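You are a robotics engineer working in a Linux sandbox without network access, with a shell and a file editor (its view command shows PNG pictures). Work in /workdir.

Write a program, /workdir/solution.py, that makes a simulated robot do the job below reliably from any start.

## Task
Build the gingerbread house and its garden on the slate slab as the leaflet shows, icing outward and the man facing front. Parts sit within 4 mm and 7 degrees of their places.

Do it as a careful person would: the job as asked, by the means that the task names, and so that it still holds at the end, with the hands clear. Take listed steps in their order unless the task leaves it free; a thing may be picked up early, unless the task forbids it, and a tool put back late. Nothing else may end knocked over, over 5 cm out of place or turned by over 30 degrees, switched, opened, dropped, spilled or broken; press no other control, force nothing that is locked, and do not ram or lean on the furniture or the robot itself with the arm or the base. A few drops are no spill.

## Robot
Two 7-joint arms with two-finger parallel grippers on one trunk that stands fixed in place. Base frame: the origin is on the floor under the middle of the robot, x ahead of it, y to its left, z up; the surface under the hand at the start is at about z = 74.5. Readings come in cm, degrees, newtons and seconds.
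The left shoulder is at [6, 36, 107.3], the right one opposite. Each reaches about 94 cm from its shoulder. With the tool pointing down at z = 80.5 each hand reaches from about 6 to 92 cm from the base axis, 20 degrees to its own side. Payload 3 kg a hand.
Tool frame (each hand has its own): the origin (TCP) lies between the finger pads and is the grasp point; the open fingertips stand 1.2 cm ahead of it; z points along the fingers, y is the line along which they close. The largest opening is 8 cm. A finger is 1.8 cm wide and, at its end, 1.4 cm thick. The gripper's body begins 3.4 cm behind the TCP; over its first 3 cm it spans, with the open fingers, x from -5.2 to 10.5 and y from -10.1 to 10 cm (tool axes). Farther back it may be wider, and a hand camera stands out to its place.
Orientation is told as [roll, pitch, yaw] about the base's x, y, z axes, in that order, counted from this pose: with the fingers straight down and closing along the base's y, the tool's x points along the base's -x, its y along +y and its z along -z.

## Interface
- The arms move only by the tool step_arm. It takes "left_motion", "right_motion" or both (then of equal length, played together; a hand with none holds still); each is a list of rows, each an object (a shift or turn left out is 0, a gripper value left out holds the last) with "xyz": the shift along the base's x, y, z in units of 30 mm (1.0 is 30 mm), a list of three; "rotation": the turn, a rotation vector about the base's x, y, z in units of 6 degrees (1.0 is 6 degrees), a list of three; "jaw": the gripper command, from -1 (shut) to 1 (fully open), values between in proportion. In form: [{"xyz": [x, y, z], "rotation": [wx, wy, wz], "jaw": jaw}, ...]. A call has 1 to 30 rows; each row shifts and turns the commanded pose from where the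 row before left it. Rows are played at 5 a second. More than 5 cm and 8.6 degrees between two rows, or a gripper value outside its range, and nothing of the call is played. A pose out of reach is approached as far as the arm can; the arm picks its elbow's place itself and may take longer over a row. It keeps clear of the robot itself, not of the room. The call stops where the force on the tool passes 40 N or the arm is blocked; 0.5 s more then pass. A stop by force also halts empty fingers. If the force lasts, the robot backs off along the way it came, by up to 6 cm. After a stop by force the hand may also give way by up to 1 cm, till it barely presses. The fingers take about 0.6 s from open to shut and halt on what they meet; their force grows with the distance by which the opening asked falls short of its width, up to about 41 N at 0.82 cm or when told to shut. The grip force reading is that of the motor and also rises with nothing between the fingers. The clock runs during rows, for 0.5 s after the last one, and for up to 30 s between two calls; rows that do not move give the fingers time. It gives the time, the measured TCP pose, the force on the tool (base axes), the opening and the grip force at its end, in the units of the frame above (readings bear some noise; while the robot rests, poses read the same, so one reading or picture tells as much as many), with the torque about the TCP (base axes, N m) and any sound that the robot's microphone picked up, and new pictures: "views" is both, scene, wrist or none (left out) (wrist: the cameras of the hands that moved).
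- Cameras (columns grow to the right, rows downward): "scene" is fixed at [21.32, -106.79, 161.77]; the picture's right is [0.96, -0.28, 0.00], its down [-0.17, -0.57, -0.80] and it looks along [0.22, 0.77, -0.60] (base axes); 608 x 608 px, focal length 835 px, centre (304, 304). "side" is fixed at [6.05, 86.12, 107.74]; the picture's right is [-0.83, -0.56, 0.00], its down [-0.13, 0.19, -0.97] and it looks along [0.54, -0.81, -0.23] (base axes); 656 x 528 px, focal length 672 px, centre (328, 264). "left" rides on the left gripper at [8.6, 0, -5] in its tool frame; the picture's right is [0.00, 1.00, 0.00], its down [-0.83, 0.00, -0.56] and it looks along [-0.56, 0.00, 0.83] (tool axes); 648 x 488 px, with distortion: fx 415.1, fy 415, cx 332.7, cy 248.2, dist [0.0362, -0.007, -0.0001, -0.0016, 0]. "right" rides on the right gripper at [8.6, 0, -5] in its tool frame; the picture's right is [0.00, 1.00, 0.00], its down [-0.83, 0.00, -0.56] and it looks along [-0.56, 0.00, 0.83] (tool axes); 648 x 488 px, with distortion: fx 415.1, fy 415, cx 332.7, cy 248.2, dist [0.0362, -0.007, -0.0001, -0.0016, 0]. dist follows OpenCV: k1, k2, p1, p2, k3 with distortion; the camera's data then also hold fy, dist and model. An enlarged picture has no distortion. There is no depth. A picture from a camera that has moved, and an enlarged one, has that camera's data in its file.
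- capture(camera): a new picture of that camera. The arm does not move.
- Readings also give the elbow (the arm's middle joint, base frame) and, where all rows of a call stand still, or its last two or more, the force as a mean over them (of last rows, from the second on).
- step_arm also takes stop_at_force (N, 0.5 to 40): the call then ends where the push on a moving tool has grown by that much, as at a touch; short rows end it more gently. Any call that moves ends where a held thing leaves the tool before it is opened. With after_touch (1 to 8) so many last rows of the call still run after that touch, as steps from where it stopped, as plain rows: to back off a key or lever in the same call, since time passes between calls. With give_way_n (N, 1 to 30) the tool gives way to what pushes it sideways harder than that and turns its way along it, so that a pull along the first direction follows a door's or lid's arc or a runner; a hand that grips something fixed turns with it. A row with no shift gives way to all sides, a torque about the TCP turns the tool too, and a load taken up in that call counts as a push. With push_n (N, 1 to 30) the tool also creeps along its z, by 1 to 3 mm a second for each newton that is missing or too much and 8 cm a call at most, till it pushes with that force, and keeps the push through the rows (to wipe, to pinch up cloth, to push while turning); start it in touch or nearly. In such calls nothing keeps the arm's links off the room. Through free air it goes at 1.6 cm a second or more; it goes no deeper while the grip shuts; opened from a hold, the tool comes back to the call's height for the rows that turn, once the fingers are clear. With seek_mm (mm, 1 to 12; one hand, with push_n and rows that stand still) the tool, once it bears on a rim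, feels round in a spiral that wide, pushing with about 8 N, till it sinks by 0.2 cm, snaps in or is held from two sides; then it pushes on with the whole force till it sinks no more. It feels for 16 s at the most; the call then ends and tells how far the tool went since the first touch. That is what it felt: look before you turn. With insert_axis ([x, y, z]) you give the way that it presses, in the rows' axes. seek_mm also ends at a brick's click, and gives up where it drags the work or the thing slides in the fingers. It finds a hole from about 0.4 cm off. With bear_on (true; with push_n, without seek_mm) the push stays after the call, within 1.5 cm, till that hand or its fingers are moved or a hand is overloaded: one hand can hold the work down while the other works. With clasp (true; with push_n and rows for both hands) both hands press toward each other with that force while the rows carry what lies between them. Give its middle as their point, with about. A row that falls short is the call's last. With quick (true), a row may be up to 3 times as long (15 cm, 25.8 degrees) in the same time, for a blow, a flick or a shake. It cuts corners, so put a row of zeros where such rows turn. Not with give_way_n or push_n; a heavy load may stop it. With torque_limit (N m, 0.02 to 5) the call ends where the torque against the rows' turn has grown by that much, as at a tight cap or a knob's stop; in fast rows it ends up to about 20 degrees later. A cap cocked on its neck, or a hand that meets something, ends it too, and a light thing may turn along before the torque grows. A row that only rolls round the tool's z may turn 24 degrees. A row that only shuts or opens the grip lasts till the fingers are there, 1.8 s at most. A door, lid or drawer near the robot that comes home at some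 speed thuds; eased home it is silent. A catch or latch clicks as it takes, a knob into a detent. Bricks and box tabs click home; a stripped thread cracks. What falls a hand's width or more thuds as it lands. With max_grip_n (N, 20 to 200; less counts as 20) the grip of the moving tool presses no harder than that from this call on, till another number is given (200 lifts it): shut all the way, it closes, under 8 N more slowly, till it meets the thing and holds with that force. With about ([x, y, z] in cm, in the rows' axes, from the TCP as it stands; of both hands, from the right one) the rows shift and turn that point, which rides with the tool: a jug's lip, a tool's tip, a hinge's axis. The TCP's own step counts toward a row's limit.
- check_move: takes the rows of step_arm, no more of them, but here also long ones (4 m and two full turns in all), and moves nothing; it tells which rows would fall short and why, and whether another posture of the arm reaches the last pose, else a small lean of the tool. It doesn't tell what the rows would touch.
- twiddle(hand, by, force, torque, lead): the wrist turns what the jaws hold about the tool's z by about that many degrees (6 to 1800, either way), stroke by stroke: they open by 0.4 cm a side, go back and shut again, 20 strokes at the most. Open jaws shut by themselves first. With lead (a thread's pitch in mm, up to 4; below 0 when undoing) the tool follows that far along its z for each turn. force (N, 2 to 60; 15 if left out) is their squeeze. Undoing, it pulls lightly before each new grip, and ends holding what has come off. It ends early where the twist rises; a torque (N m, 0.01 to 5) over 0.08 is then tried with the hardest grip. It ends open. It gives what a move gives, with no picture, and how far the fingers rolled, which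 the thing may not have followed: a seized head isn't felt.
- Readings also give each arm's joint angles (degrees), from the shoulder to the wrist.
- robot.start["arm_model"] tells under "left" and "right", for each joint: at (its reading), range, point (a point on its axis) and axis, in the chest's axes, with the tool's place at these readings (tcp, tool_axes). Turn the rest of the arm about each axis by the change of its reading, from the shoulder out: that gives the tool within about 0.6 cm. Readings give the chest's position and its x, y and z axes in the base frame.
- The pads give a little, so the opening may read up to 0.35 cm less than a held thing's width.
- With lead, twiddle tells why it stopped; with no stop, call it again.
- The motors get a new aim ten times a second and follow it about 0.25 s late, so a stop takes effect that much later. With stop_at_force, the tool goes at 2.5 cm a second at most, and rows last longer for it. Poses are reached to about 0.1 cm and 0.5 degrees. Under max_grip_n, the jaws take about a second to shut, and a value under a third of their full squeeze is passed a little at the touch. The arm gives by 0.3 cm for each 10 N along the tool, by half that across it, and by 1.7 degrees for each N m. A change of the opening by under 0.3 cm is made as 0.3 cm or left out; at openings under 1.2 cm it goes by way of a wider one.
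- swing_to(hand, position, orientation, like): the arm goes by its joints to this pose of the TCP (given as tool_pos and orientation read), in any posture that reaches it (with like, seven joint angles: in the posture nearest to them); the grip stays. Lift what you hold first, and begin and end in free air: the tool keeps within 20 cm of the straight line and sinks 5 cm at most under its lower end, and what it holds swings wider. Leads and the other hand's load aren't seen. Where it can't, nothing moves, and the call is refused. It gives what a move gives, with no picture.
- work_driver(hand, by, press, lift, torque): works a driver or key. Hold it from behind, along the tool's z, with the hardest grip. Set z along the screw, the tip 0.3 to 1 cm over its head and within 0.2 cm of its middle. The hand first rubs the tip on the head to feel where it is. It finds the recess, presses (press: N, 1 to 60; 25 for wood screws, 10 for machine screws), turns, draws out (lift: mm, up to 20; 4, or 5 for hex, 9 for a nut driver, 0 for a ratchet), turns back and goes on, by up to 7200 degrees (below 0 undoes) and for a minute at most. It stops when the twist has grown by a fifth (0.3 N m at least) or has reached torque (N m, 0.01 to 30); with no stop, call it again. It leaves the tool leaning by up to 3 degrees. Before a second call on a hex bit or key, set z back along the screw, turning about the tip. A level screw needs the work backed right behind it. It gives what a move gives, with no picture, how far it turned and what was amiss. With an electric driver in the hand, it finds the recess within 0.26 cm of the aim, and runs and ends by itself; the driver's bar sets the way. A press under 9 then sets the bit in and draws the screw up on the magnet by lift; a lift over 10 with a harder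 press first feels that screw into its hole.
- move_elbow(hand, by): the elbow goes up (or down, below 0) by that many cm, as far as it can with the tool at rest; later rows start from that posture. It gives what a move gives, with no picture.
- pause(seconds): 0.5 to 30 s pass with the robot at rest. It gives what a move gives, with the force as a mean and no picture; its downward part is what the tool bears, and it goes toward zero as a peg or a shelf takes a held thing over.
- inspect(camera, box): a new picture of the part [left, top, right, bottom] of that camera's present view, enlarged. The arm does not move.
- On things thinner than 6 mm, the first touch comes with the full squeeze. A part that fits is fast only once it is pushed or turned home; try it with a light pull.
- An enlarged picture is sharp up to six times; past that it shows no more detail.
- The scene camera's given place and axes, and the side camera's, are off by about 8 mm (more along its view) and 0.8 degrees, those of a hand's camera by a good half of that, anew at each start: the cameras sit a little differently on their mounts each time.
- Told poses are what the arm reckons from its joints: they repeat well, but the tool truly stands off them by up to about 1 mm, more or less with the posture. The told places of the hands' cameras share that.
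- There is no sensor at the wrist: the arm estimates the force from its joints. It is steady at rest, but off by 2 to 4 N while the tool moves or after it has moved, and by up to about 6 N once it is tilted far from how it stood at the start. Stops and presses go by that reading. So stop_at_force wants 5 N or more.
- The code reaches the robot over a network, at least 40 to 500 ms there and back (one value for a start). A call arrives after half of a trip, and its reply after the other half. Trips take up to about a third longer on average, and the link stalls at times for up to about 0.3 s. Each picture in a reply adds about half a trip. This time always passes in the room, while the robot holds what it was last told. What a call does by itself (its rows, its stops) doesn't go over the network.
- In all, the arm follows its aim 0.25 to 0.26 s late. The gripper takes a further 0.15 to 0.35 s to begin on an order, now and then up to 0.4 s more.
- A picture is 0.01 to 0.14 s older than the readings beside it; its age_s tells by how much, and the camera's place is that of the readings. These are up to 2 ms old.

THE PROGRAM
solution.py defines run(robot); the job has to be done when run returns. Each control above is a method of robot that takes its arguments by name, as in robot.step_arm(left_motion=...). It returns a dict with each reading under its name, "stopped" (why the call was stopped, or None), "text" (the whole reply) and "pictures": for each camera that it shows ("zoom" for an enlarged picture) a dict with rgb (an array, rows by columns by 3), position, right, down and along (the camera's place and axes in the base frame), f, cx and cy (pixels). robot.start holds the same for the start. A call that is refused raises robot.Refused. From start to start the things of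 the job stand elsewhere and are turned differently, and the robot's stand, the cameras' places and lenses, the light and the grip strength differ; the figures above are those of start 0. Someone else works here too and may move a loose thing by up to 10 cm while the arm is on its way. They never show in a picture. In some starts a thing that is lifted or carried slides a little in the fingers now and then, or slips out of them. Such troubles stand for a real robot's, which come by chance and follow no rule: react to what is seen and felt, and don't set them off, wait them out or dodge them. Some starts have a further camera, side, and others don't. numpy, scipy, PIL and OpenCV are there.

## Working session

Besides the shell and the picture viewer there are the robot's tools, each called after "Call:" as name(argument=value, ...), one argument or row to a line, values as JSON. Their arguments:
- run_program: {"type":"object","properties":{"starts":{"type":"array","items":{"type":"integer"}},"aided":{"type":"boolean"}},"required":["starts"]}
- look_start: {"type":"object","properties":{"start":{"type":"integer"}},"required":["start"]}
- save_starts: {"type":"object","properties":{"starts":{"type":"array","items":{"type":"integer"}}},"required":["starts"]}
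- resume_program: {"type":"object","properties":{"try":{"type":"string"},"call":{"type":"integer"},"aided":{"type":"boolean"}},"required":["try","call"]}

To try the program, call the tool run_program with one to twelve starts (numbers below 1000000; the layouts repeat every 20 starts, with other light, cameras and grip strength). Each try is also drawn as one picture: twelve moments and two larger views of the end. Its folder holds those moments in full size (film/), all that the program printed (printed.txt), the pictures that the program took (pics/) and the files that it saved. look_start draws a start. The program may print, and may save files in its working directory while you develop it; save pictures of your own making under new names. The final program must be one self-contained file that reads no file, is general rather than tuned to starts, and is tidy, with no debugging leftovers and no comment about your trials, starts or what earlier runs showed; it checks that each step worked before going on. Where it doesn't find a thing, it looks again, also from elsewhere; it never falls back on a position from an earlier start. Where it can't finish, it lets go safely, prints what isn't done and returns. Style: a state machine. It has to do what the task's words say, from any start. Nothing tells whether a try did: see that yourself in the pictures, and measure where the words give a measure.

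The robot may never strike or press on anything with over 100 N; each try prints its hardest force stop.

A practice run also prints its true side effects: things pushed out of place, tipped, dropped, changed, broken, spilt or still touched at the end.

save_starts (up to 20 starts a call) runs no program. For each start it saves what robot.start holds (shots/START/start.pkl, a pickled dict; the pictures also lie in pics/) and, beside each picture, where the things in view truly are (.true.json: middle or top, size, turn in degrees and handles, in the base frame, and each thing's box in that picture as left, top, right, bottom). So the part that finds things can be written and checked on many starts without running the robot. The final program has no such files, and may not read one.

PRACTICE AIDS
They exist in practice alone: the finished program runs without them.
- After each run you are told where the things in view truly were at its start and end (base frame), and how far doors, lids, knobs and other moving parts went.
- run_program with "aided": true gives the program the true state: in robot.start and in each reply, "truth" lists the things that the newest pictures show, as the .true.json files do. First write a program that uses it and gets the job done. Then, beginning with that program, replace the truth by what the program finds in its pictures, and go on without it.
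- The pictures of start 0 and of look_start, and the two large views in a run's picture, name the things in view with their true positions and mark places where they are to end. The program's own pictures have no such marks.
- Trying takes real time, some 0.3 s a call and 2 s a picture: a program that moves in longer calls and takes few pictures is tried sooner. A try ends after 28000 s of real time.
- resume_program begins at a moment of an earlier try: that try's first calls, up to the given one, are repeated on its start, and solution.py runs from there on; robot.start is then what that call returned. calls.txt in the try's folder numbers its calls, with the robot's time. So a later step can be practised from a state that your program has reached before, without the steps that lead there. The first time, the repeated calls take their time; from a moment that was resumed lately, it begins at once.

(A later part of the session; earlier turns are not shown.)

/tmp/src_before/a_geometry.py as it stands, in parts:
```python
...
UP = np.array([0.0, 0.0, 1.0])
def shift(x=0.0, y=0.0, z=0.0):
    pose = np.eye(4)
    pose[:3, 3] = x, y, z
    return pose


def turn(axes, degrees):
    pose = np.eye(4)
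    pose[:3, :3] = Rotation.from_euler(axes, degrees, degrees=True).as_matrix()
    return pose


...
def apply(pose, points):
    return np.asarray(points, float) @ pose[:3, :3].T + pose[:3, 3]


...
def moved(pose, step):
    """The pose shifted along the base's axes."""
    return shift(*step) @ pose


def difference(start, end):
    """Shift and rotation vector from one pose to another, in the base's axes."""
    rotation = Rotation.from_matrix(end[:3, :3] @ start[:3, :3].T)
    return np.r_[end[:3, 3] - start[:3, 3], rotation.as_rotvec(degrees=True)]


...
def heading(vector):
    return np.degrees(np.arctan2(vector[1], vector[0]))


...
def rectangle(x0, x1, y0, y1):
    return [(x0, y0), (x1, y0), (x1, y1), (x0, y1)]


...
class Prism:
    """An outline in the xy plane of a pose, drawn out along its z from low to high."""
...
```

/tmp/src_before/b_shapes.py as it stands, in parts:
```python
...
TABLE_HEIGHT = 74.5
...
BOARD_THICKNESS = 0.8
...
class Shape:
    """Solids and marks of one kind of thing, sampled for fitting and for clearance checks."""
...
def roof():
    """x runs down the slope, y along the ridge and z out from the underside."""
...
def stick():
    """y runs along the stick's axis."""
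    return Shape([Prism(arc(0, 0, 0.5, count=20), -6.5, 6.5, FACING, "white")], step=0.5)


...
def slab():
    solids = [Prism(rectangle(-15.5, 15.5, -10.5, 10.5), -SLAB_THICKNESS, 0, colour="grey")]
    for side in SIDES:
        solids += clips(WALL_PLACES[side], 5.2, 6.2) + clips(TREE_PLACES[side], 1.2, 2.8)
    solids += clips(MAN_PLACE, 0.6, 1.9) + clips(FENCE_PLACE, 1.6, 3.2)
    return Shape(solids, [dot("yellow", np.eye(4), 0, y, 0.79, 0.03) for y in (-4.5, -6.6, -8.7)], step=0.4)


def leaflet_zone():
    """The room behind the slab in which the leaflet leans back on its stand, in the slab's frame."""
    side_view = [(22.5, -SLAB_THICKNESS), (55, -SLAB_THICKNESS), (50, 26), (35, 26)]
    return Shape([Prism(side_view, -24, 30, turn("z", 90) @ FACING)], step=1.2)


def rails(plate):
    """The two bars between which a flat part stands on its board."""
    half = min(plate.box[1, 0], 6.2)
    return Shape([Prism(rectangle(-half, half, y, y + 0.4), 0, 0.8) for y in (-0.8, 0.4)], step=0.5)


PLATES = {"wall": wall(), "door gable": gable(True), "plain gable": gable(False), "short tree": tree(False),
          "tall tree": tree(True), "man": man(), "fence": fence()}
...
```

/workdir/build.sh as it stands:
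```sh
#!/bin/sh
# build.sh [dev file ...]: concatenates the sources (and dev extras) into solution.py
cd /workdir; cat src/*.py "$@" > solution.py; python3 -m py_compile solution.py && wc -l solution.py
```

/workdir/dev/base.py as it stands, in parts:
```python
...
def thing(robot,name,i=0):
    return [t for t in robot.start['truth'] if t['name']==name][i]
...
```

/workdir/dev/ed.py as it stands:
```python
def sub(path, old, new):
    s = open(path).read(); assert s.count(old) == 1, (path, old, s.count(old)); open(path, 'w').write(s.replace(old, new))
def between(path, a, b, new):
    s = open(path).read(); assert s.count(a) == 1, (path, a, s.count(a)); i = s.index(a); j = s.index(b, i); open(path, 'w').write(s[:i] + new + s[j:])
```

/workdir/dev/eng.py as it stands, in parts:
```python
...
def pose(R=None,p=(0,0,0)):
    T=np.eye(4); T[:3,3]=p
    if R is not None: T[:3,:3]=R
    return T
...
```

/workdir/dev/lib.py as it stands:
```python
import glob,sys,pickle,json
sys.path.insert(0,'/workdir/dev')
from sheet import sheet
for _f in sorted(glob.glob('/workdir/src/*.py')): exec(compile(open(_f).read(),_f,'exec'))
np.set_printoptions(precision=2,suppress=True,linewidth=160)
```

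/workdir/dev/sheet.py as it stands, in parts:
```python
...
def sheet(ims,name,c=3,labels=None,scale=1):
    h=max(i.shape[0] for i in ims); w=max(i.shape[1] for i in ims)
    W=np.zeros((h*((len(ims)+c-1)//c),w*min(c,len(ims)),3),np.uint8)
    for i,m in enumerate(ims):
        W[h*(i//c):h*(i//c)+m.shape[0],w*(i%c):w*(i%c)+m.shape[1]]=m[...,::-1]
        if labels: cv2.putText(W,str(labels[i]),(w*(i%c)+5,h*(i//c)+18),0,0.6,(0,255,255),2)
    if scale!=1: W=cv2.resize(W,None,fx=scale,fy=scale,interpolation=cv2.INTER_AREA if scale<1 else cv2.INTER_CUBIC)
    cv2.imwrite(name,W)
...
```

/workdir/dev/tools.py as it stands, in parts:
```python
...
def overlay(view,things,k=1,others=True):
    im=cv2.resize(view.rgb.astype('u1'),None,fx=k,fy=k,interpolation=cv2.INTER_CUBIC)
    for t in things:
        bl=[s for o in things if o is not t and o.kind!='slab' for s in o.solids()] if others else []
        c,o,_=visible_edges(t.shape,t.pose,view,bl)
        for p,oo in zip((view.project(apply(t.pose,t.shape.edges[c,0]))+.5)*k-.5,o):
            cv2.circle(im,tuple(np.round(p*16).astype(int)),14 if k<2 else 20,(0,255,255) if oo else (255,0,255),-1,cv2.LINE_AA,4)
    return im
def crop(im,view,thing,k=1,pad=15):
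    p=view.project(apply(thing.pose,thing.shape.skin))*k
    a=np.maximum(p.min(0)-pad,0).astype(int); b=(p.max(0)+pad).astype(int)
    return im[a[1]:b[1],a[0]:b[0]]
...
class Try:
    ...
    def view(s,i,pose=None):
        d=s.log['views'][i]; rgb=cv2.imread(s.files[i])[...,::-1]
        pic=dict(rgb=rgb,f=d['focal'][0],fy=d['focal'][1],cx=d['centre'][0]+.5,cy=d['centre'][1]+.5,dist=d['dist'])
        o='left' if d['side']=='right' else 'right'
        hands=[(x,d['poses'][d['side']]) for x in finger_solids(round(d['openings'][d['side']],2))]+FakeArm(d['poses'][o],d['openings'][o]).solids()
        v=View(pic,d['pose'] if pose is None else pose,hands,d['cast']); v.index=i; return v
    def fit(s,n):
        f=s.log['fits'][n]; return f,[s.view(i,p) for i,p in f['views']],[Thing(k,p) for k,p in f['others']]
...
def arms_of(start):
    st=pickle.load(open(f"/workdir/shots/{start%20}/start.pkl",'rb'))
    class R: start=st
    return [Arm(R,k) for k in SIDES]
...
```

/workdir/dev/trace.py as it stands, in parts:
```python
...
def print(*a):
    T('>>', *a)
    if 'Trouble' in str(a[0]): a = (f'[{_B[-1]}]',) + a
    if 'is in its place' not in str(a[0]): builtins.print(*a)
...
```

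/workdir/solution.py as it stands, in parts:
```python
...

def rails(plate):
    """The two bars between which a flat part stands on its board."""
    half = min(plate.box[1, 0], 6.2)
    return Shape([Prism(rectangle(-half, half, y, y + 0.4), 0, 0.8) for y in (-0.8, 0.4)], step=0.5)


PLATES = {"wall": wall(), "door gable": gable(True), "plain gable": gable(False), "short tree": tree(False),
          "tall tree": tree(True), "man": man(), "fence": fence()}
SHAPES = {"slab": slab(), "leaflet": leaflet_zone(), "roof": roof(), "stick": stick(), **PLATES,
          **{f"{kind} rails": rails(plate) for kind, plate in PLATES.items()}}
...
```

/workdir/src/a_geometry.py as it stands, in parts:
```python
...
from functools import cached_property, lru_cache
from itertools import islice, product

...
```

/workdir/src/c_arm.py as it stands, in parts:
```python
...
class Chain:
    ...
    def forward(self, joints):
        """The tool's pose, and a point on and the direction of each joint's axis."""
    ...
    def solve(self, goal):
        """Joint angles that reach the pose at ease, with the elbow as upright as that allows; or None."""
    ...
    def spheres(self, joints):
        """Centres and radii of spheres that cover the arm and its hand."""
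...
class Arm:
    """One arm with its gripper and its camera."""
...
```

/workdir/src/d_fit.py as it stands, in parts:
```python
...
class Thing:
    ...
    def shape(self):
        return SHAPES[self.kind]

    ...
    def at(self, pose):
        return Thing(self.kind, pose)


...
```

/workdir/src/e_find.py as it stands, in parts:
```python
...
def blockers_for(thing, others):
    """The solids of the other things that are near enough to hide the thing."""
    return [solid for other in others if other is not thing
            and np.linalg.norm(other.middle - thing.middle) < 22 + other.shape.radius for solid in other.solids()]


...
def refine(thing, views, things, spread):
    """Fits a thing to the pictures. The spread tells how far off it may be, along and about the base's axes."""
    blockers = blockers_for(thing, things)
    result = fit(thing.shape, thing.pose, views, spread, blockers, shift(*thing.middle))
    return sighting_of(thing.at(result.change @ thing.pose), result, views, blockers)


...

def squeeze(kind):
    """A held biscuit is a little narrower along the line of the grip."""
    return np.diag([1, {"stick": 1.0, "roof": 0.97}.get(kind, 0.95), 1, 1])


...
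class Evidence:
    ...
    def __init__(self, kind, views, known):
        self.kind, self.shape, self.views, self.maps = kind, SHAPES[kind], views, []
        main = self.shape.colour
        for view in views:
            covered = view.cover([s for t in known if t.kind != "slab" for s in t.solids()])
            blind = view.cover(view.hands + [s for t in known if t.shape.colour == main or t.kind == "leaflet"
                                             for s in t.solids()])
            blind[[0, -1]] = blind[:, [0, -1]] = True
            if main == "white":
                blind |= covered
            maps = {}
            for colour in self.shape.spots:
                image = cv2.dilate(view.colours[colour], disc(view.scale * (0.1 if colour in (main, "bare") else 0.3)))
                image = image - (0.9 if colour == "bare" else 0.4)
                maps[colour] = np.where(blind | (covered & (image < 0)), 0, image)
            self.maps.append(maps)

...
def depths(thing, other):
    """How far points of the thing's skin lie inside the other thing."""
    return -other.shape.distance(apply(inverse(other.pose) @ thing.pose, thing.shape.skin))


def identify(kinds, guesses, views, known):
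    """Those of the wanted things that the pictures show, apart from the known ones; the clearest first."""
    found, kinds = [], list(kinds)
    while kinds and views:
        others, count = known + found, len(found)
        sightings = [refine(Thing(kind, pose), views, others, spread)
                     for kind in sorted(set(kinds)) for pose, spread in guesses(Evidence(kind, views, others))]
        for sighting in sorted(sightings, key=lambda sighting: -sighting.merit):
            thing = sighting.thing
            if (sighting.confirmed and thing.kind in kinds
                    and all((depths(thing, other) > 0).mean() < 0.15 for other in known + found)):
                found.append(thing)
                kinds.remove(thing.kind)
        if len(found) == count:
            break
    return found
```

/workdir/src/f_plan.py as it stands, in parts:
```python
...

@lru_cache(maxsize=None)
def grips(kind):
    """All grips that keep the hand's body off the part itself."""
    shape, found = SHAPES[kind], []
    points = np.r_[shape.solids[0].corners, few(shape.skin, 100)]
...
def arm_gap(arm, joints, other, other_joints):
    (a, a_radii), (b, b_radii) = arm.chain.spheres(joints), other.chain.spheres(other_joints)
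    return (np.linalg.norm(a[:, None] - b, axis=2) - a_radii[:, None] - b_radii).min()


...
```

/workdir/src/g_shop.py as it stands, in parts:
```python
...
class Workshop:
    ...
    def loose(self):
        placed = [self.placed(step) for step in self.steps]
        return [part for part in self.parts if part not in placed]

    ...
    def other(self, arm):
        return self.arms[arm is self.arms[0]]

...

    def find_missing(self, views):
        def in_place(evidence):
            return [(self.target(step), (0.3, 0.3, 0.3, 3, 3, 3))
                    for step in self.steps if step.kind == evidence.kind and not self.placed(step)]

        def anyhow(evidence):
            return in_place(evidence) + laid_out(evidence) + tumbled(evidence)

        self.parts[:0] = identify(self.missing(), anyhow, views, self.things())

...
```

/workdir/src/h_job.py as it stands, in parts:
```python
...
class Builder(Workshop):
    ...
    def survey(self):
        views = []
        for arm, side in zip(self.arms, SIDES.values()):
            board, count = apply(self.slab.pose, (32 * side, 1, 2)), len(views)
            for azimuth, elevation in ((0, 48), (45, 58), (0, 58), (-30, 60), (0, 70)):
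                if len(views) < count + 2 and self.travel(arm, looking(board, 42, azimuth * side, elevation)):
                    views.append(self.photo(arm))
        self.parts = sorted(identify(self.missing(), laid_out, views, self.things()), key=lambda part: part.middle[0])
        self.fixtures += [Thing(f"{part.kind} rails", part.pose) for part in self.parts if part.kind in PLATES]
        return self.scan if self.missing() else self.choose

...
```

View /tmp/s.png

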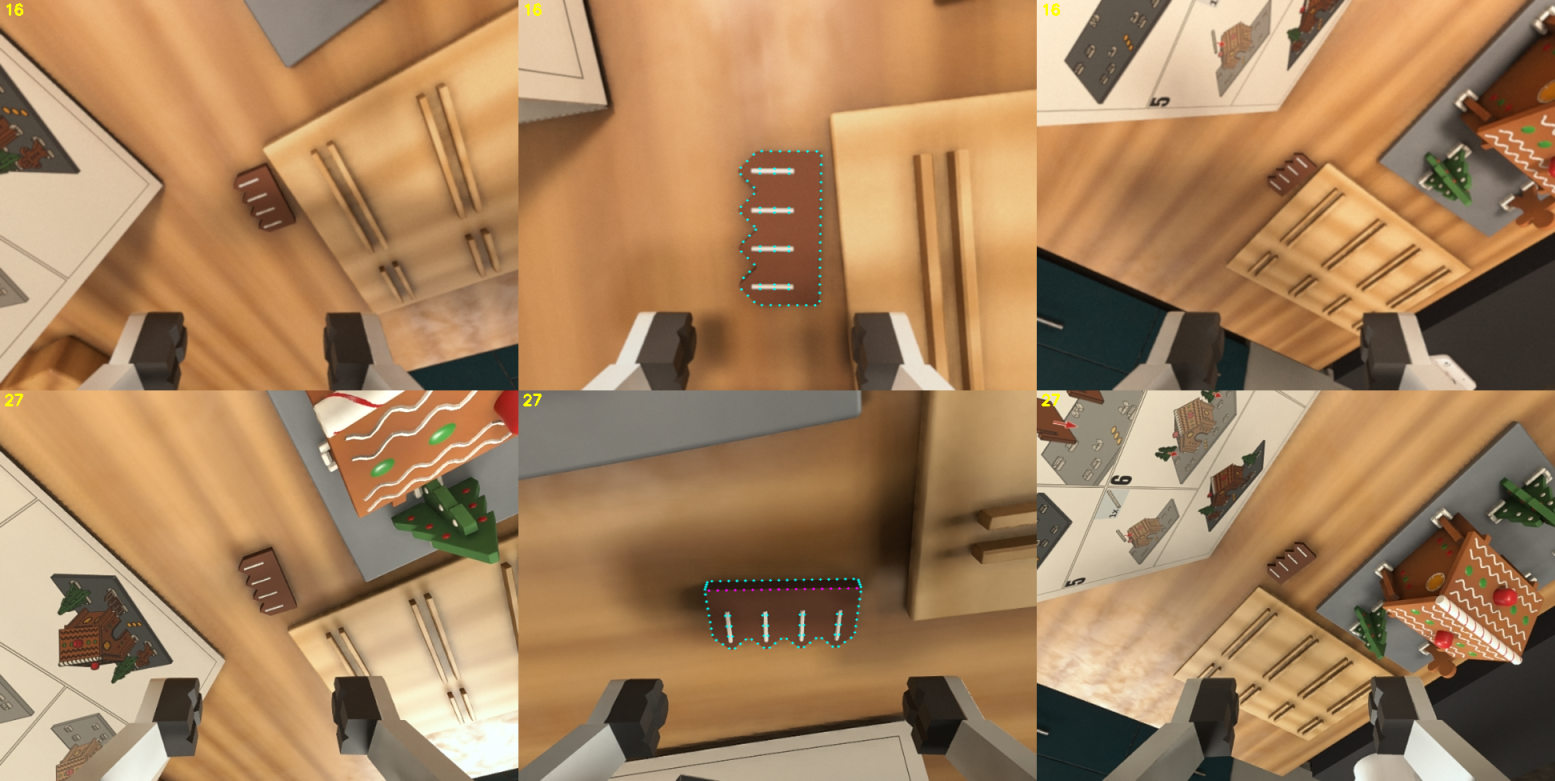

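```bash
cd /workdir && export PYTHONPATH=dev:$PYTHONPATH && cat > /tmp/t2.py <<'E'
from tools import *
def near(ch,j):
    c,r=ch.spheres(j); c=c[2:]
    d=np.hypot(c[:,0],c[:,1]); i=d.argmin(); return d[i],c[i],i
rows=[]
for d in sorted(glob.glob('runs/01[24]_*')):
    R=Try(d[5:]); A=arms_of(int(d.split('start')[1]))
    for v in R.log['views']:
        for a in A:
            j=v['joints'][a.side]; rows.append((*near(a.chain,j),a.side,j,d[5:],a.chain.forward(j)[1][3]))
rows.sort(key=lambda r:r[0]); last=None;n=0
for r in rows:
    if last is not None and np.allclose(last,r[4],atol=6): continue
    last=r[4]; print(round(r[0],1),r[1].round(),r[2],r[3],r[4].round(),r[5],'elbow',r[6].round()); n+=1
    if n>14: break
print('refused')
for name in ('014_start14','014_start16','014_start27'):
    R=Try(name); A=arms_of(int(name.split('start')[1]))
    for p in R.log['plans']:
        if p['name']=='transfer' and p['part'][0]=='short tree' and p['ok']:
            tool=p['part'][1]@p['grip'][0]
            for t in (tool@shift(z=-4.5),):
                j=A[1].chain.solve(t)
                if j is not None: print(name,t[:3,3].round(),j.round(),[np.round(x,1) for x in near(A[1].chain,j)],'elbow',A[1].chain.forward(j)[1][3].round())
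E
python3 /tmp/t2.py
```

```text
5.7 [  5.   2. 111.] 9 left [ -0. -64.  84. 150.  42.  54.  65.] 014_start27 elbow [-22.  28. 122.]
11.0 [11.  0. 97.] 17 left [ 30. -25.  46. 161. -24.  30.  95.] 014_start16 elbow [ -4.  35. 138.]
11.5 [11.  4. 92.] 17 left [ 124.  -30.  -51.  165.  -55.   68. -203.] 014_start27 elbow [ 18.  42. 137.]
11.8 [10.  6. 95.] 17 left [ 128.  -46.  -52.  166.  -57.   83. -201.] 014_start23 elbow [ 23.  47. 133.]
11.9 [12.  3. 98.] 17 left [ 25. -43.  55. 168.  25.  49.  91.] 014_start16 elbow [-13.  38. 134.]
12.8 [ 11.  -7. 102.] 17 right [ 99. -42. -26. 166. -56.  61. 111.] 014_start17 elbow [ 12. -51. 136.]
12.8 [ 11.  -7. 102.] 17 right [ 71. -39.   2. 168. -39.  48.  99.] 012_start17 elbow [  1. -49. 137.]
12.9 [13.  2. 95.] 17 left [ 24. -35.  56. 165.   0.  49. 111.] 014_start14 elbow [-10.  36. 136.]
13.2 [ 13.   4. 110.] 17 left [ 62. -44.   2. 164.   1.  60. 103.] 012_start16 elbow [ -2.  50. 136.]
14.5 [  9.  12. 114.] 8 left [  2. -31.  75. 161.   2.  40. 110.] 014_start16 elbow [ -9.  29. 136.]
14.8 [ 13.   7. 101.] 11 right [  72.   12.    1.  137. -107.   50.   83.] 014_start27 elbow [ 10. -22. 136.]
14.9 [ 15.  -1. 102.] 17 right [ 65. -25.   3. 158. -42.  43.  98.] 012_start10 elbow [  3. -41. 139.]
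15.4 [ 15.   4. 117.] 6 left [ 72.  26.   3. 128. -78.  46. -37.] 014_start27 elbow [ 12.  16. 132.]
15.5 [ 13.  -8. 102.] 17 right [107. -49. -38. 166. -65.  69. 112.] 014_start19 elbow [ 17. -53. 133.]
15.5 [ 11.  11. 109.] 9 left [  5. -40.  75. 166.  16.  41.  98.] 014_start17 elbow [-13.  30. 133.]
refused
014_start14 [30. 34. 85.] [ 71.  49.  -0.  77.  -0.  53. -24.] [np.float64(17.7), array([ 15.7,  -8.3, 121.7]), np.int64(2)] elbow [ 16.  -8. 122.]
014_start14 [30. 34. 85.] [ 70.  44.  -0.  91.  12.  32. -33.] [np.float64(17.8), array([ 17.2,  -4.6, 121. ]), np.int64(4)] elbow [ 15. -10. 124.]
014_start14 [30. 34. 84.] [ 70.  45.  -0.  91.  12.  31. -33.] [np.float64(17.8), array([ 17.3,  -4.3, 120.3]), np.int64(4)] elbow [ 15.  -9. 124.]
014_start14 [30. 34. 84.] [ 71.  51.  -0.  76.  -0.  53. -23.] [np.float64(17.6), array([ 15.7,  -7.9, 120.8]), np.int64(2)] elbow [ 16.  -8. 121.]
014_start14 [31. 31. 81.] [ 72.  44.  -0.  99. 108.  17.  55.] [np.float64(17.0), array([ 16.3,  -4.9, 120.3]), np.int64(4)] elbow [ 15. -10. 125.]
014_start14 [38. 33. 85.] [ 65.  47.  -0.  85.  13.  36. -39.] [np.float64(20.8), array([ 18.3, -10. , 122.9]), np.int64(2)] elbow [ 18. -10. 123.]
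014_start16 [28. 29. 85.] [ 72.  47.  -0.  79.  -5.  68. -16.] [np.float64(16.9), array([ 16.6,  -2.9, 120.1]), np.int64(4)] elbow [ 15.  -9. 123.]
014_start16 [28. 30. 85.] [ 73.  50.  -0.  73.  -5.  71. -16.] [np.float64(16.7), array([ 14.8,  -7.8, 121.2]), np.int64(2)] elbow [ 15.  -8. 121.]
014_start16 [28. 26. 84.] [ 71.  34.  -0. 113.  15.  20. -34.] [np.float64(17.7), array([ 17.2,  -4.2, 119.9]), np.int64(5)] elbow [ 14. -13. 129.]
014_start16 [35. 27. 85.] [ 65.  41.  -0.  92.   0.  47. -25.] [np.float64(20.7), array([ 19.7,  -6.5, 122.6]), np.int64(4)] elbow [ 17. -12. 126.]
014_start27 [31. 33. 85.] [ 71.  61.  -0.  54.  -5.  79. -16.] [np.float64(17.3), array([ 16.2,  -6.1, 115.7]), np.int64(2)] elbow [ 16.  -6. 116.]
014_start27 [31. 32. 84.] [ 70.  47.  -0.  84.   0.  49. -19.] [np.float64(18.3), array([ 17.9,  -3.7, 119.8]), np.int64(4)] elbow [ 16.  -9. 123.]
014_start27 [38. 30. 85.] [ 64.  42.  -0.  93.  12.  31. -35.] [np.float64(21.4), array([ 18.1, -11.4, 125. ]), np.int64(2)] elbow [ 18. -11. 125.]
```

View /workdir/start0/pics/000_scene.png

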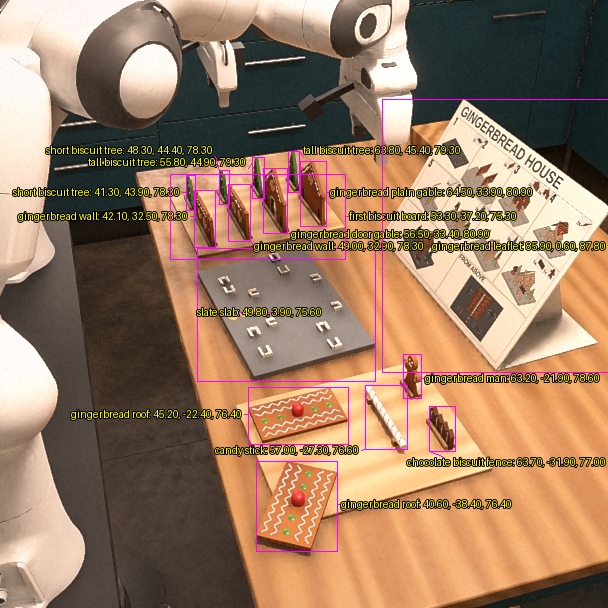

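```bash
cd /workdir && export PYTHONPATH=dev:$PYTHONPATH && sed -n 273,300p runs/014_start27/calls.txt | cut -c1-260; n=$(grep -n "^reach \[left short tree\] call 272" runs/014_start27/trace.txt | cut -d: -f1); sed -n "$((n-3)),$((n+40))p" runs/014_start27/trace.txt | cut -c1-150 | uniq -c | head -20; cat > /tmp/t2.py <<'E'
from tools import *
R=Try('014_start27')
for s in R.log['states']:
    if 265<s['call']<330 and s['name'] in('reach','recover','grasp'):
        print(s['name'],s['call'],[(a['pose'][:3,3].round(),a['joints'].round()) for a in s['arms']])
E
python3 /tmp/t2.py
```

```text
273 434.0 s step_arm
274 437.9 s swing_to
275 440.3 s swing_to
276 441.8 s swing_to
277 443.0 s swing_to
278 444.2 s step_arm
279 445.4 s swing_to
280 446.3 s swing_to
281 450.5 s swing_to
282 453.7 s swing_to
283 455.3 s swing_to
284 456.5 s swing_to
285 458.4 s step_arm
286 459.4 s swing_to
287 460.3 s swing_to
288 461.2 s swing_to
289 464.9 s pause
290 468.8 s swing_to
291 470.8 s swing_to
292 470.9 s capture
293 476.8 s swing_to
294 476.9 s capture
295 480.0 s swing_to
296 480.1 s capture
297 485.2 s swing_to
298 485.3 s capture
299 495.4 s swing_to
300 495.5 s capture
      1    fit#113 slab v[106, 107] agree 0.56 seen 291 [ 0.04  0.11  0.05 -0.18  0.07 -0.02]
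      1    fit#114 short tree v[107] agree 0.75 seen 145 [-0.05 -0.01 -0.03  0.37  0.52 -0.35]
      1    transfer right [0.74 0.   5.04] w 0.7 tilt 15 15 drop 0.05 cost 3.3 27s
      1 reach [left short tree] call 272 t 420.4 real 695
     16    REFUSED swing_to it found no way there; nothing moved
      1 >> Trouble: the right arm finds no clear way
      1 recover [left short tree] call 304 t 461.2 real 726
      1 search [left short tree] call 305 t 461.2 real 728
      1    fit#115 slab v[108] agree 0.43 seen 357 [ 0.05  0.16 -0.02 -0.01 -0.01 -0.08]
      1    fit#116 slab v[109] agree 0.00 seen 5 [ 0.04 -0.02 -0.01 -0.   -0.   -0.01]
      1    fit#117 slab v[110] agree 0.61 seen 254 [-0.1  -0.04 -0.02 -0.04 -0.01  0.01]
      1    fit#118 slab v[111] agree 0.51 seen 185 [ 0.07 -0.2  -0.09 -0.03  0.03 -0.02]
      1    fit#119 stick v[108, 109, 110, 111] agree 0.00 seen 0 [0. 0. 0. 0. 0. 0.]
      1    fit#120 tall tree v[108, 109, 110, 111] agree 0.42 seen 382 [ 0.08 -0.15 -0.13 -0.83 -0.43 -1.7 ]
      1    fit#121 tall tree v[108, 109, 110, 111] agree 0.44 seen 483 [-0.03  0.21  0.07  0.52  0.12 -0.35]
      1    fit#122 man v[108, 109, 110, 111] agree 0.00 seen 0 [0. 0. 0. 0. 0. 0.]
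      1    fit#123 short tree v[108, 109, 110, 111] agree 0.46 seen 356 [ 0.06 -0.18 -0.29 -0.05  0.6  -0.78]
      1    fit#124 short tree v[108, 109, 110, 111] agree 0.47 seen 316 [ 0.08 -0.15 -0.32 -0.06  0.19  0.88]
      1    fit#125 fence v[108, 109, 110, 111] agree 0.00 seen 0 [0. 0. 0. 0. 0. 0.]
      1 choose [left short tree] call 314 t 485.2 real 747
reach 272 [(array([43., 43., 90.]), array([ -18.,    3.,    2.,  140.,   13.,   66., -164.])), (array([41., -5., 93.]), array([  40.,   -0.,    1.,  142.,    1.,   38., -139.]))]
recover 304 [(array([ 36.,  55., 110.]), array([-32., -36.,   0., 148.,   0.,  68., -32.])), (array([33., 32., 89.]), array([ 67.,  56.,   4.,  56.,  -8.,  82., -15.]))]
reach 317 [(array([43., 42., 90.]), array([ -11.,    3.,   -4.,  141.,   14.,   65., -165.])), (array([ 36., -55., 110.]), array([-32., -36.,  -0., 149.,  -0.,  68., -32.]))]
grasp 321 [(array([43., 42., 90.]), array([ -11.,    3.,   -4.,  141.,   14.,   65., -165.])), (array([31., 32., 84.]), array([ 68.,  47.,   2.,  84.,  -2.,  49., -18.]))]
```

```bash
cd /workdir && cat > /tmp/exp.py <<'E'

def run(robot):
    np.set_printoptions(precision=1, suppress=True, linewidth=200)
    arm = Arm(robot, "right")
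    print(arm.pose[:3, 3], arm.joints)
    for p in ((31, 33, 89), (28, 33, 89), (24, 30, 89), (20, 30, 95), (22, 15, 89), (15, 15, 89), (10, 10, 95)):
        goal = arm.pose.copy(); goal[:3, 3] = p
        step = difference(arm.pose, goal)
        r = robot.check_move(right_motion=[{"xyz": list(step[:3] / 3 / 4)}] * 4)
        print(p, arm.chain.solve(goal), r["text"][:420].replace("\n", " "))
E
./build.sh /tmp/exp.py
```

```text
2060 solution.py
```

Call:
resume_program(
  try="014_start27",
  call=289,
)

```text
start 27: the program ran to its end; ended at 464 s after 7 calls; force stops 0; side effects: none; picture: runs/015_start27/film.png
truly, at the start (base frame, cm): slate slab middle [38.5, -4.8, 75.6], turned -89.0 degrees; gingerbread wall middle [31.0, 21.2, 78.3], turned -91.0 degrees; gingerbread door gable middle [45.5, 20.9, 80.9], turned -91.0 degrees; short biscuit tree middle [31.2, 32.7, 78.3], turned -91.0 degrees; tall biscuit tree middle [45.7, 32.4, 79.3], turned -91.0 degrees; gingerbread roof middle [27.6, -29.7, 76.4], turned -5.0 degrees; gingerbread wall middle [38.0, 21.1, 78.3], turned -91.0 degrees; gingerbread plain gable middle [53.5, 20.8, 80.9], turned -91.0 degrees; short biscuit tree middle [38.2, 32.6, 78.3], turned -91.0 degrees; tall biscuit tree middle [53.7, 32.3, 79.3], turned -91.0 degrees; gingerbread roof middle [37.7, -44.6, 76.4], turned -28.0 degrees; gingerbread man middle [53.7, -34.4, 78.6], turned -98.0 degrees; chocolate biscuit fence middle [52.3, -44.3, 77.0], turned -98.0 degrees; candy stick middle [46.6, -38.5, 76.6], turned -8.0 degrees; first biscuit board middle [42.5, 25.0, 75.3], turned -91.0 degrees; gingerbread leaflet middle [75.4, -7.3, 87.8], turned -87.0 degrees
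truly, at the end (base frame, cm): slate slab middle [38.5, -4.8, 75.6], turned -89.0 degrees; gingerbread wall middle [40.9, -0.2, 78.9], turned -179.0 degrees; gingerbread door gable middle [36.5, -4.8, 81.5], turned -89.0 degrees; short biscuit tree middle [31.2, 32.7, 78.3], turned -91.0 degrees; tall biscuit tree middle [45.7, 32.4, 79.3], turned -91.0 degrees; gingerbread roof middle [41.0, -1.2, 85.6], turned -89.0 degrees; gingerbread wall middle [41.0, -9.2, 78.9], turned 1.0 degrees; gingerbread plain gable middle [45.4, -4.7, 81.5], turned 91.0 degrees; short biscuit tree middle [38.2, 32.6, 78.3], turned -91.0 degrees; tall biscuit tree middle [53.7, 32.3, 79.3], turned -91.0 degrees; gingerbread roof middle [41.0, -8.3, 85.6], turned 91.0 degrees; gingerbread man middle [53.7, -34.4, 78.6], turned -98.0 degrees; chocolate biscuit fence middle [52.3, -44.3, 77.0], turned -98.0 degrees; candy stick middle [41.0, -4.7, 87.7], turned -89.0 degrees; first biscuit board middle [42.5, 25.0, 75.3], turned -91.0 degrees
[32.9 32.1 89. ] [ 67.3  56.7   4.4  55.3  -8.2  82.1 -15. ]
(31, 33, 89) [ 71.2  57.4  -0.   53.8  -4.2  82.8 -15. ] every row is in reach
(28, 33, 89) [ 73.3  54.3  -0.   59.4  -3.7  80.5 -12.9] right hand would fall short: row 4 (row 4: the arm would meet the other arm; short by 0.5 cm and 0.0 degrees; no clear posture reaches the last pose from here; it does with the tool turned by [11.0, 10.0, -3.0] degrees about the base axes)
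(24, 30, 89) [ 75.6  44.2  -0.   77.3  -3.3  72.8 -10.3] right hand would fall short: row 3, 4 (row 3: the arm would meet the other arm; short by 2.3 cm and 0.0 degrees; no clear posture reaches the last pose from here; it does with the tool turned by [1.0, 15.0, -4.0] degrees about the base axes)
(20, 30, 95) [78.7 38.3 -0.  78.2 -2.4 77.9 -7.8] right hand would fall short: row 3, 4 (row 3: the arm would meet the other arm; short by 3.6 cm and 0.0 degrees; no clear posture reaches the last pose from here)
(22, 15, 89) [ 73.6  19.4  -0.  118.9  -4.3  56.  -10.8] every row is in reach
(15, 15, 89) [ 80.5  17.2  -0.  122.3  -2.3  55.   -5.2] right hand would fall short: row 3, 4 (row 3: the arm would meet the other arm; short by 1.5 cm and 0.0 degrees; no clear posture reaches the last pose from here; it does with the tool turned by [1.0, 15.0, -4.0] degrees about the base axes)
(10, 10, 95) [ 85.3   2.9  -0.  131.9  -0.8  59.8  -1.5] right hand would fall short: row 2, 3, 4 (row 2: the arm would meet the other arm; short by 1.1 cm and 0.0 degrees; another posture of the arm reaches the last pose)
```

```bash
cd /workdir && export PYTHONPATH=dev:$PYTHONPATH && cat > /tmp/t2.py <<'E'
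from tools import *
def near(ch,j):
    c,r=ch.spheres(j)
    col=ch.shoulder*(1,-1,1)
    d=np.linalg.norm(c-np.c_[np.tile(col[:2],(len(c),1)),np.minimum(c[:,2],col[2])],axis=1)-r; i=d.argmin(); return round(d[i],1),c[i].round(),int(i)
rows=[];gaps=[]
for d in sorted(glob.glob('runs/01[24]_*')):
    R=Try(d[5:]); A=arms_of(int(d.split('start')[1]))
    for v in R.log['views']:
        gaps.append((round(arm_gap(A[0],v['joints']['left'],A[1],v['joints']['right']),1),d[5:],v['state']))
        for a in A:
            j=v['joints'][a.side]; rows.append((*near(a.chain,j),a.side,j,d[5:],v['state']))
rows.sort(key=lambda r:r[0]); last=None;n=0
for r in rows:
    if last is not None and np.allclose(last,r[4],atol=6): continue
    last=r[4]; print(*r[:4],r[4].round(),*r[5:]); n+=1
    if n>12: break
print(sorted(set(gaps))[:12])
print('asked')
for name in ('014_start14','014_start16','014_start27'):
    R=Try(name); A=arms_of(int(name.split('start')[1]))
    for p in R.log['plans']:
        if p['name']=='transfer' and p['part'][0]=='short tree' and p['ok']:
            t=p['part'][1]@p['grip'][0]@shift(z=-4.5)
            j=A[1].chain.solve(t)
            if j is not None: print(name,t[:3,3].round(),near(A[1].chain,j),near(A[1].chain,A[1].chain.solve(moved(t,6*UP))))
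E
python3 /tmp/t2.py
```

```text
13.1 [ 22. -29.  87.] 19 left [67. 53.  2. 81. 19. 56. 50.] 014_start27 grasp
13.9 [24. 32. 91.] 18 right [ 68.  47.   2.  84.  -2.  49. -18.] 014_start27 reach
14.1 [ 24. -41.  88.] 18 left [  71.   60.    1.   75.    3.   16. -186.] 014_start14 reach
14.1 [21. 25. 86.] 18 right [ 68.  41.   2. 109.  12.  17. -32.] 014_start16 grasp
14.3 [ 24. -29.  91.] 19 left [66. 50.  1. 79. 19. 61. 51.] 014_start27 reach
14.7 [ 23.  28. 109.] 19 right [ 70.  28.   1.  86. -10.  59.  55.] 012_start13 search
14.9 [24. 28. 83.] 17 right [ 71.  52.   3.  89. 104.  14.  58.] 014_start14 grasp
14.9 [21. 24. 90.] 18 right [ 68.  34.   2. 113.  12.  20. -32.] 014_start16 reach
15.4 [ 25. -43.  84.] 18 left [  71.   70.    1.   62.    2.   19. -185.] 014_start14 grasp
16.4 [ 13. -14.  96.] 13 left [ 72.  26.   3. 128. -78.  46. -37.] 014_start27 check
16.6 [24. 25. 86.] 17 right [ 69.  44.   3.  98. 108.  15.  54.] 014_start14 reach
17.6 [ 16. -13.  93.] 13 left [ 71.  32.   0. 124. -83.  44. -35.] 014_start27 insert
18.1 [24. 23. 91.] 18 right [ 65.  34.   2. 106.  -2.  40. -26.] 012_start14 reach
[(np.float64(-3.7), '014_start16', 'grasp'), (np.float64(-3.3), '014_start27', 'grasp'), (np.float64(-1.1), '014_start21', 'grasp'), (np.float64(0.2), '014_start16', 'reach'), (np.float64(1.0), '014_start27', 'reach'), (np.float64(1.7), '014_start21', 'reach'), (np.float64(3.1), '012_start13', 'insert'), (np.float64(3.1), '014_start22', 'calibrate'), (np.float64(3.3), '014_start17', 'reach'), (np.float64(3.6), '012_start12', 'insert'), (np.float64(3.6), '014_start17', 'check'), (np.float64(3.8), '014_start16', 'reach')]
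asked
014_start14 [30. 34. 85.] (np.float64(13.0), array([23., 33., 92.]), 18) (np.float64(13.0), array([23., 33., 98.]), 18)
014_start14 [30. 34. 85.] (np.float64(13.4), array([23., 32., 92.]), 18) (np.float64(13.4), array([23., 32., 98.]), 18)
014_start14 [30. 34. 84.] (np.float64(13.4), array([23., 32., 91.]), 18) (np.float64(13.4), array([23., 32., 97.]), 18)
014_start14 [30. 34. 84.] (np.float64(12.9), array([23., 34., 91.]), 18) (np.float64(12.9), array([23., 34., 97.]), 18)
014_start14 [31. 31. 81.] (np.float64(16.5), array([24., 25., 86.]), 17) (np.float64(16.5), array([24., 25., 92.]), 17)
014_start14 [38. 33. 85.] (np.float64(20.6), array([31., 31., 92.]), 18) (np.float64(20.6), array([31., 31., 98.]), 18)
014_start16 [28. 29. 85.] (np.float64(11.7), array([21., 30., 92.]), 18) (np.float64(11.7), array([21., 30., 98.]), 18)
014_start16 [28. 30. 85.] (np.float64(11.1), array([21., 32., 91.]), 18) (np.float64(11.1), array([21., 32., 97.]), 18)
014_start16 [28. 26. 84.] (np.float64(14.8), array([21., 24., 90.]), 18) (np.float64(14.8), array([21., 24., 96.]), 18)
014_start16 [35. 27. 85.] (np.float64(19.4), array([28., 27., 92.]), 18) (np.float64(19.4), array([28., 27., 98.]), 18)
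014_start27 [31. 33. 85.] (np.float64(13.6), array([24., 35., 92.]), 18) (np.float64(13.6), array([24., 35., 98.]), 18)
014_start27 [31. 32. 84.] (np.float64(13.9), array([24., 32., 91.]), 18) (np.float64(13.9), array([24., 32., 97.]), 18)
014_start27 [38. 30. 85.] (np.float64(21.4), array([31., 29., 92.]), 18) (np.float64(21.4), array([31., 29., 98.]), 18)
```

```bash
cd /workdir && rm -rf /tmp/src_014 && cp -r src /tmp/src_014 && export PYTHONPATH=dev:$PYTHONPATH && cat > /tmp/e1.py <<'E'
from ed import *
f='src/b_shapes.py'
between(f,'def rails(plate):','PLATES = {','''def board(layout):
    """A board with the rails in which the flat parts stand and the posts on which the stick lies."""
    solids = [Prism(rectangle(-12, 12, -15, 15), -BOARD_THICKNESS, 0)]
    for kind, x, y in layout:
        if kind == "stick":
            solids += [Prism(rectangle(end - 0.4, end + 0.4, -0.9, 0.9), 0, 1.0, shift(x, y)) for end in (-5, 5)]
        else:
            half = min(PLATES[kind].box[1, 0], 6.2) - 0.7
            solids += [Prism(rectangle(-half, half, side, side + 0.4), 0, 0.8, shift(x, y)) for side in (-0.8, 0.4)]
    return Shape(solids, step=0.5)


''')
between(f,'SHAPES = {"slab"','\n\n@lru_cache(maxsize=None)\ndef finger_solids','''BOARDS = {"first board": [("wall", 4, -11.5), ("wall", 4, -4.5), ("door gable", 4, 3), ("plain gable", 4, 11),
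                          ("short tree", -7.5, -11.5), ("short tree", -7.5, -4.5),
                          ("tall tree", -7.5, 3), ("tall tree", -7.5, 11)],
          "second board": [("man", -6, 11), ("fence", 4, 11), ("stick", -1, 4.5)]}
SUPPORTS = ["slab", *BOARDS]
SHAPES = {"slab": slab(), "leaflet": leaflet_zone(), "roof": roof(), "stick": stick(), **PLATES,
          **{kind: board(layout) for kind, layout in BOARDS.items()}}
''')

f='src/e_find.py'
sub(f,'if t.kind != "slab" for s in t.solids()])','if t.kind not in SUPPORTS for s in t.solids()])')
sub(f,'''def squeeze(kind):''','''def refine_either_way(part, views, things, spread):
    """Fits a part whose iced face may have been taken for its bare one."""
    sighting = refine(part, views, things, spread)
    if part.kind not in PLATES or "bare" not in part.shape.spots:
        return sighting
    others = [thing for thing in things if thing is not part]
    reverse = refine(part.at(part.pose @ turn("z", 180)), views, others, spread)
    return reverse if reverse.merit > 1.2 * sighting.merit else sighting


def squeeze(kind):''')
between(f,'def identify(','XXXX' if False else '    found, kinds = [], list(kinds)','''def overlap(thing, other):
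    return (depths(thing, other) > (0.25 if other.kind in SUPPORTS else 0)).mean() > 0.15


def identify(kinds, guesses, views, known, admissible=lambda thing: True):
    """Those of the wanted things that the pictures show, apart from the known ones; the clearest first."""
''')
sub(f,'''            if (sighting.confirmed and thing.kind in kinds
                    and all((depths(thing, other) > 0).mean() < 0.15 for other in known + found)):''','''            if (sighting.confirmed and thing.kind in kinds and admissible(thing)
                    and not any(overlap(thing, other) for other in known + found)):''')
open(f,'a').write('''

def board_under(kind, parts, views):
    """The board, found by the parts that stand in their places on it and by its edges; or None."""
    pairs = [(part.pose[:3, 3] * (1, 1, 0), np.array([x, y, 0]))
             for part in parts for name, x, y in BOARDS[kind] if name == part.kind]
    options = []
    for (a, own_a), (b, own_b) in combinations(pairs, 2):
        pose = shift(*a) @ turn("z", heading(b - a) - heading(own_b - own_a)) @ shift(*-own_a)
        count = sum(np.linalg.norm(apply(pose, own) - point) < 0.5 for point, own in pairs)
        options += [(count + np.linalg.norm(b - a) / 100, pose)] if count > 1 else []
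    if not options:
        return None
    found = Thing(kind, moved(max(options, key=lambda option: option[0])[1], (TABLE_HEIGHT + BOARD_THICKNESS) * UP))
    result = fit(found.shape, found.pose, views, (0.2, 0.2, 0.02, 0.02, 0.02, 0.7), blockers_for(found, parts), found.pose)
    return found.at(result.change @ found.pose)
''')
sub('src/a_geometry.py','import islice, product','import combinations, islice, product')
sub('src/h_job.py','''        self.fixtures += [Thing(f"{part.kind} rails", part.pose) for part in self.parts if part.kind in PLATES]
''','''        self.find_boards(views)
''')
sub('src/g_shop.py','''    def find_missing(self, views):''','''    def find_boards(self, views):
        for found in filter(None, (board_under(kind, self.loose(), views) for kind in BOARDS)):
            self.fixtures = [thing for thing in self.fixtures if thing.kind != found.kind] + [found]

    def find_missing(self, views):''')
E
python3 /tmp/e1.py && cat > /tmp/t2.py <<'E'
from tools import *
ims=[]
for name in ('014_start23','014_start24'):
    R=Try(name); f,V,O=R.fit(21); parts=[Thing(*x) for x in f['found']]
    for kind,vi in (('first board',1),('second board',3)):
        t=time.time(); b=board_under(kind,parts,V); print(name,kind,b.pose[:3,3],heading(b.pose[:3,0]),time.time()-t,len(b.shape.skin))
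        if name.endswith('23'):
            for i in ((151,) if kind[0]=='f' else (152,)):
                ims.append(crop(overlay(R.view(i),[b],2),R.view(i),b,2))
sheet(ims,'/tmp/s.png',2,['',''],1)
E
python3 /tmp/t2.py
```

```text
014_start23 first board [47.56 30.82 75.31] -93.56914733275845 0.1639094352722168 4354
014_start23 second board [ 44.26 -32.82  75.33] -91.94558450261181 0.06143689155578613 2918
014_start24 first board [46.53 40.31 75.32] -92.0731477563902 0.13001656532287598 4354
014_start24 second board [ 46.91 -23.43  75.28] -89.63646616739727 0.058908700942993164 2918
```

View /tmp/s.png

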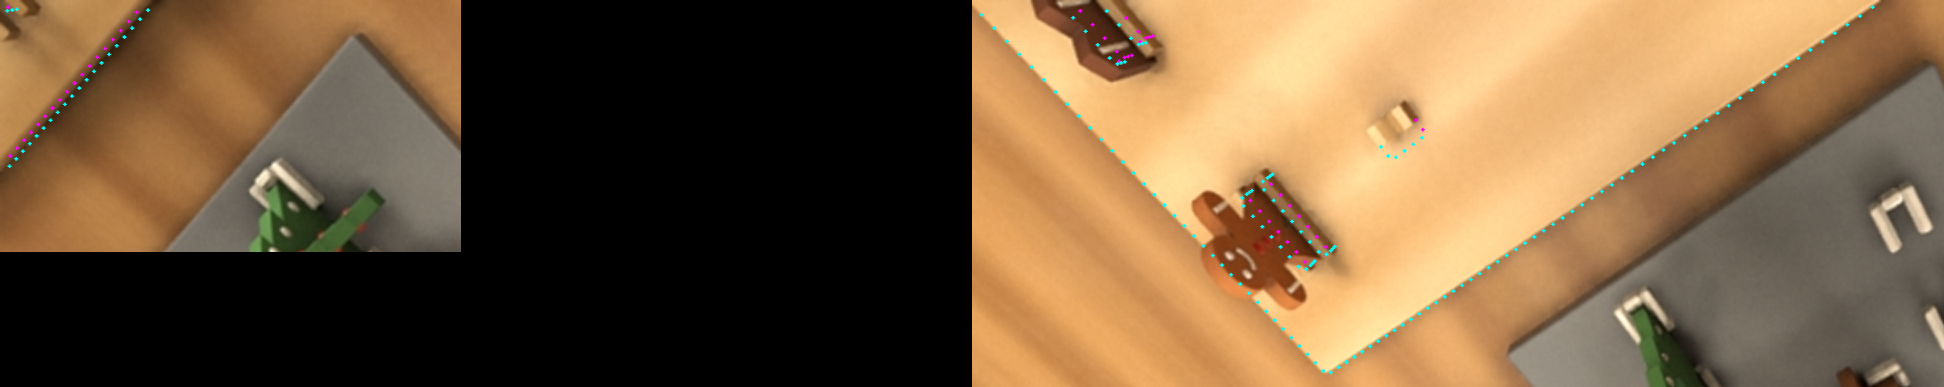

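```bash
cd /workdir && export PYTHONPATH=dev:$PYTHONPATH && sed -i 's/for end in (-5, 5)\]/for end in (-4.5, 4.5)]/' src/b_shapes.py && cat > /tmp/t2.py <<'E'
from tools import *
ims=[]
R=Try('014_start16'); f,V,O=R.fit(21); parts=[Thing(*x) for x in f['found']]
b=board_under('first board',parts,V); ims.append(crop(overlay(R.view(199),[b],3),R.view(199),b,3))
R=Try('014_start23'); f,V,O=R.fit(21); parts=[Thing(*x) for x in f['found']]
b=board_under('second board',parts,V); ims.append(crop(overlay(R.view(151),[b],3),R.view(151),b,3))
sheet(ims,'/tmp/s.png',2,['',''],1)
E
python3 /tmp/t2.py
```

```text
(no output)
```

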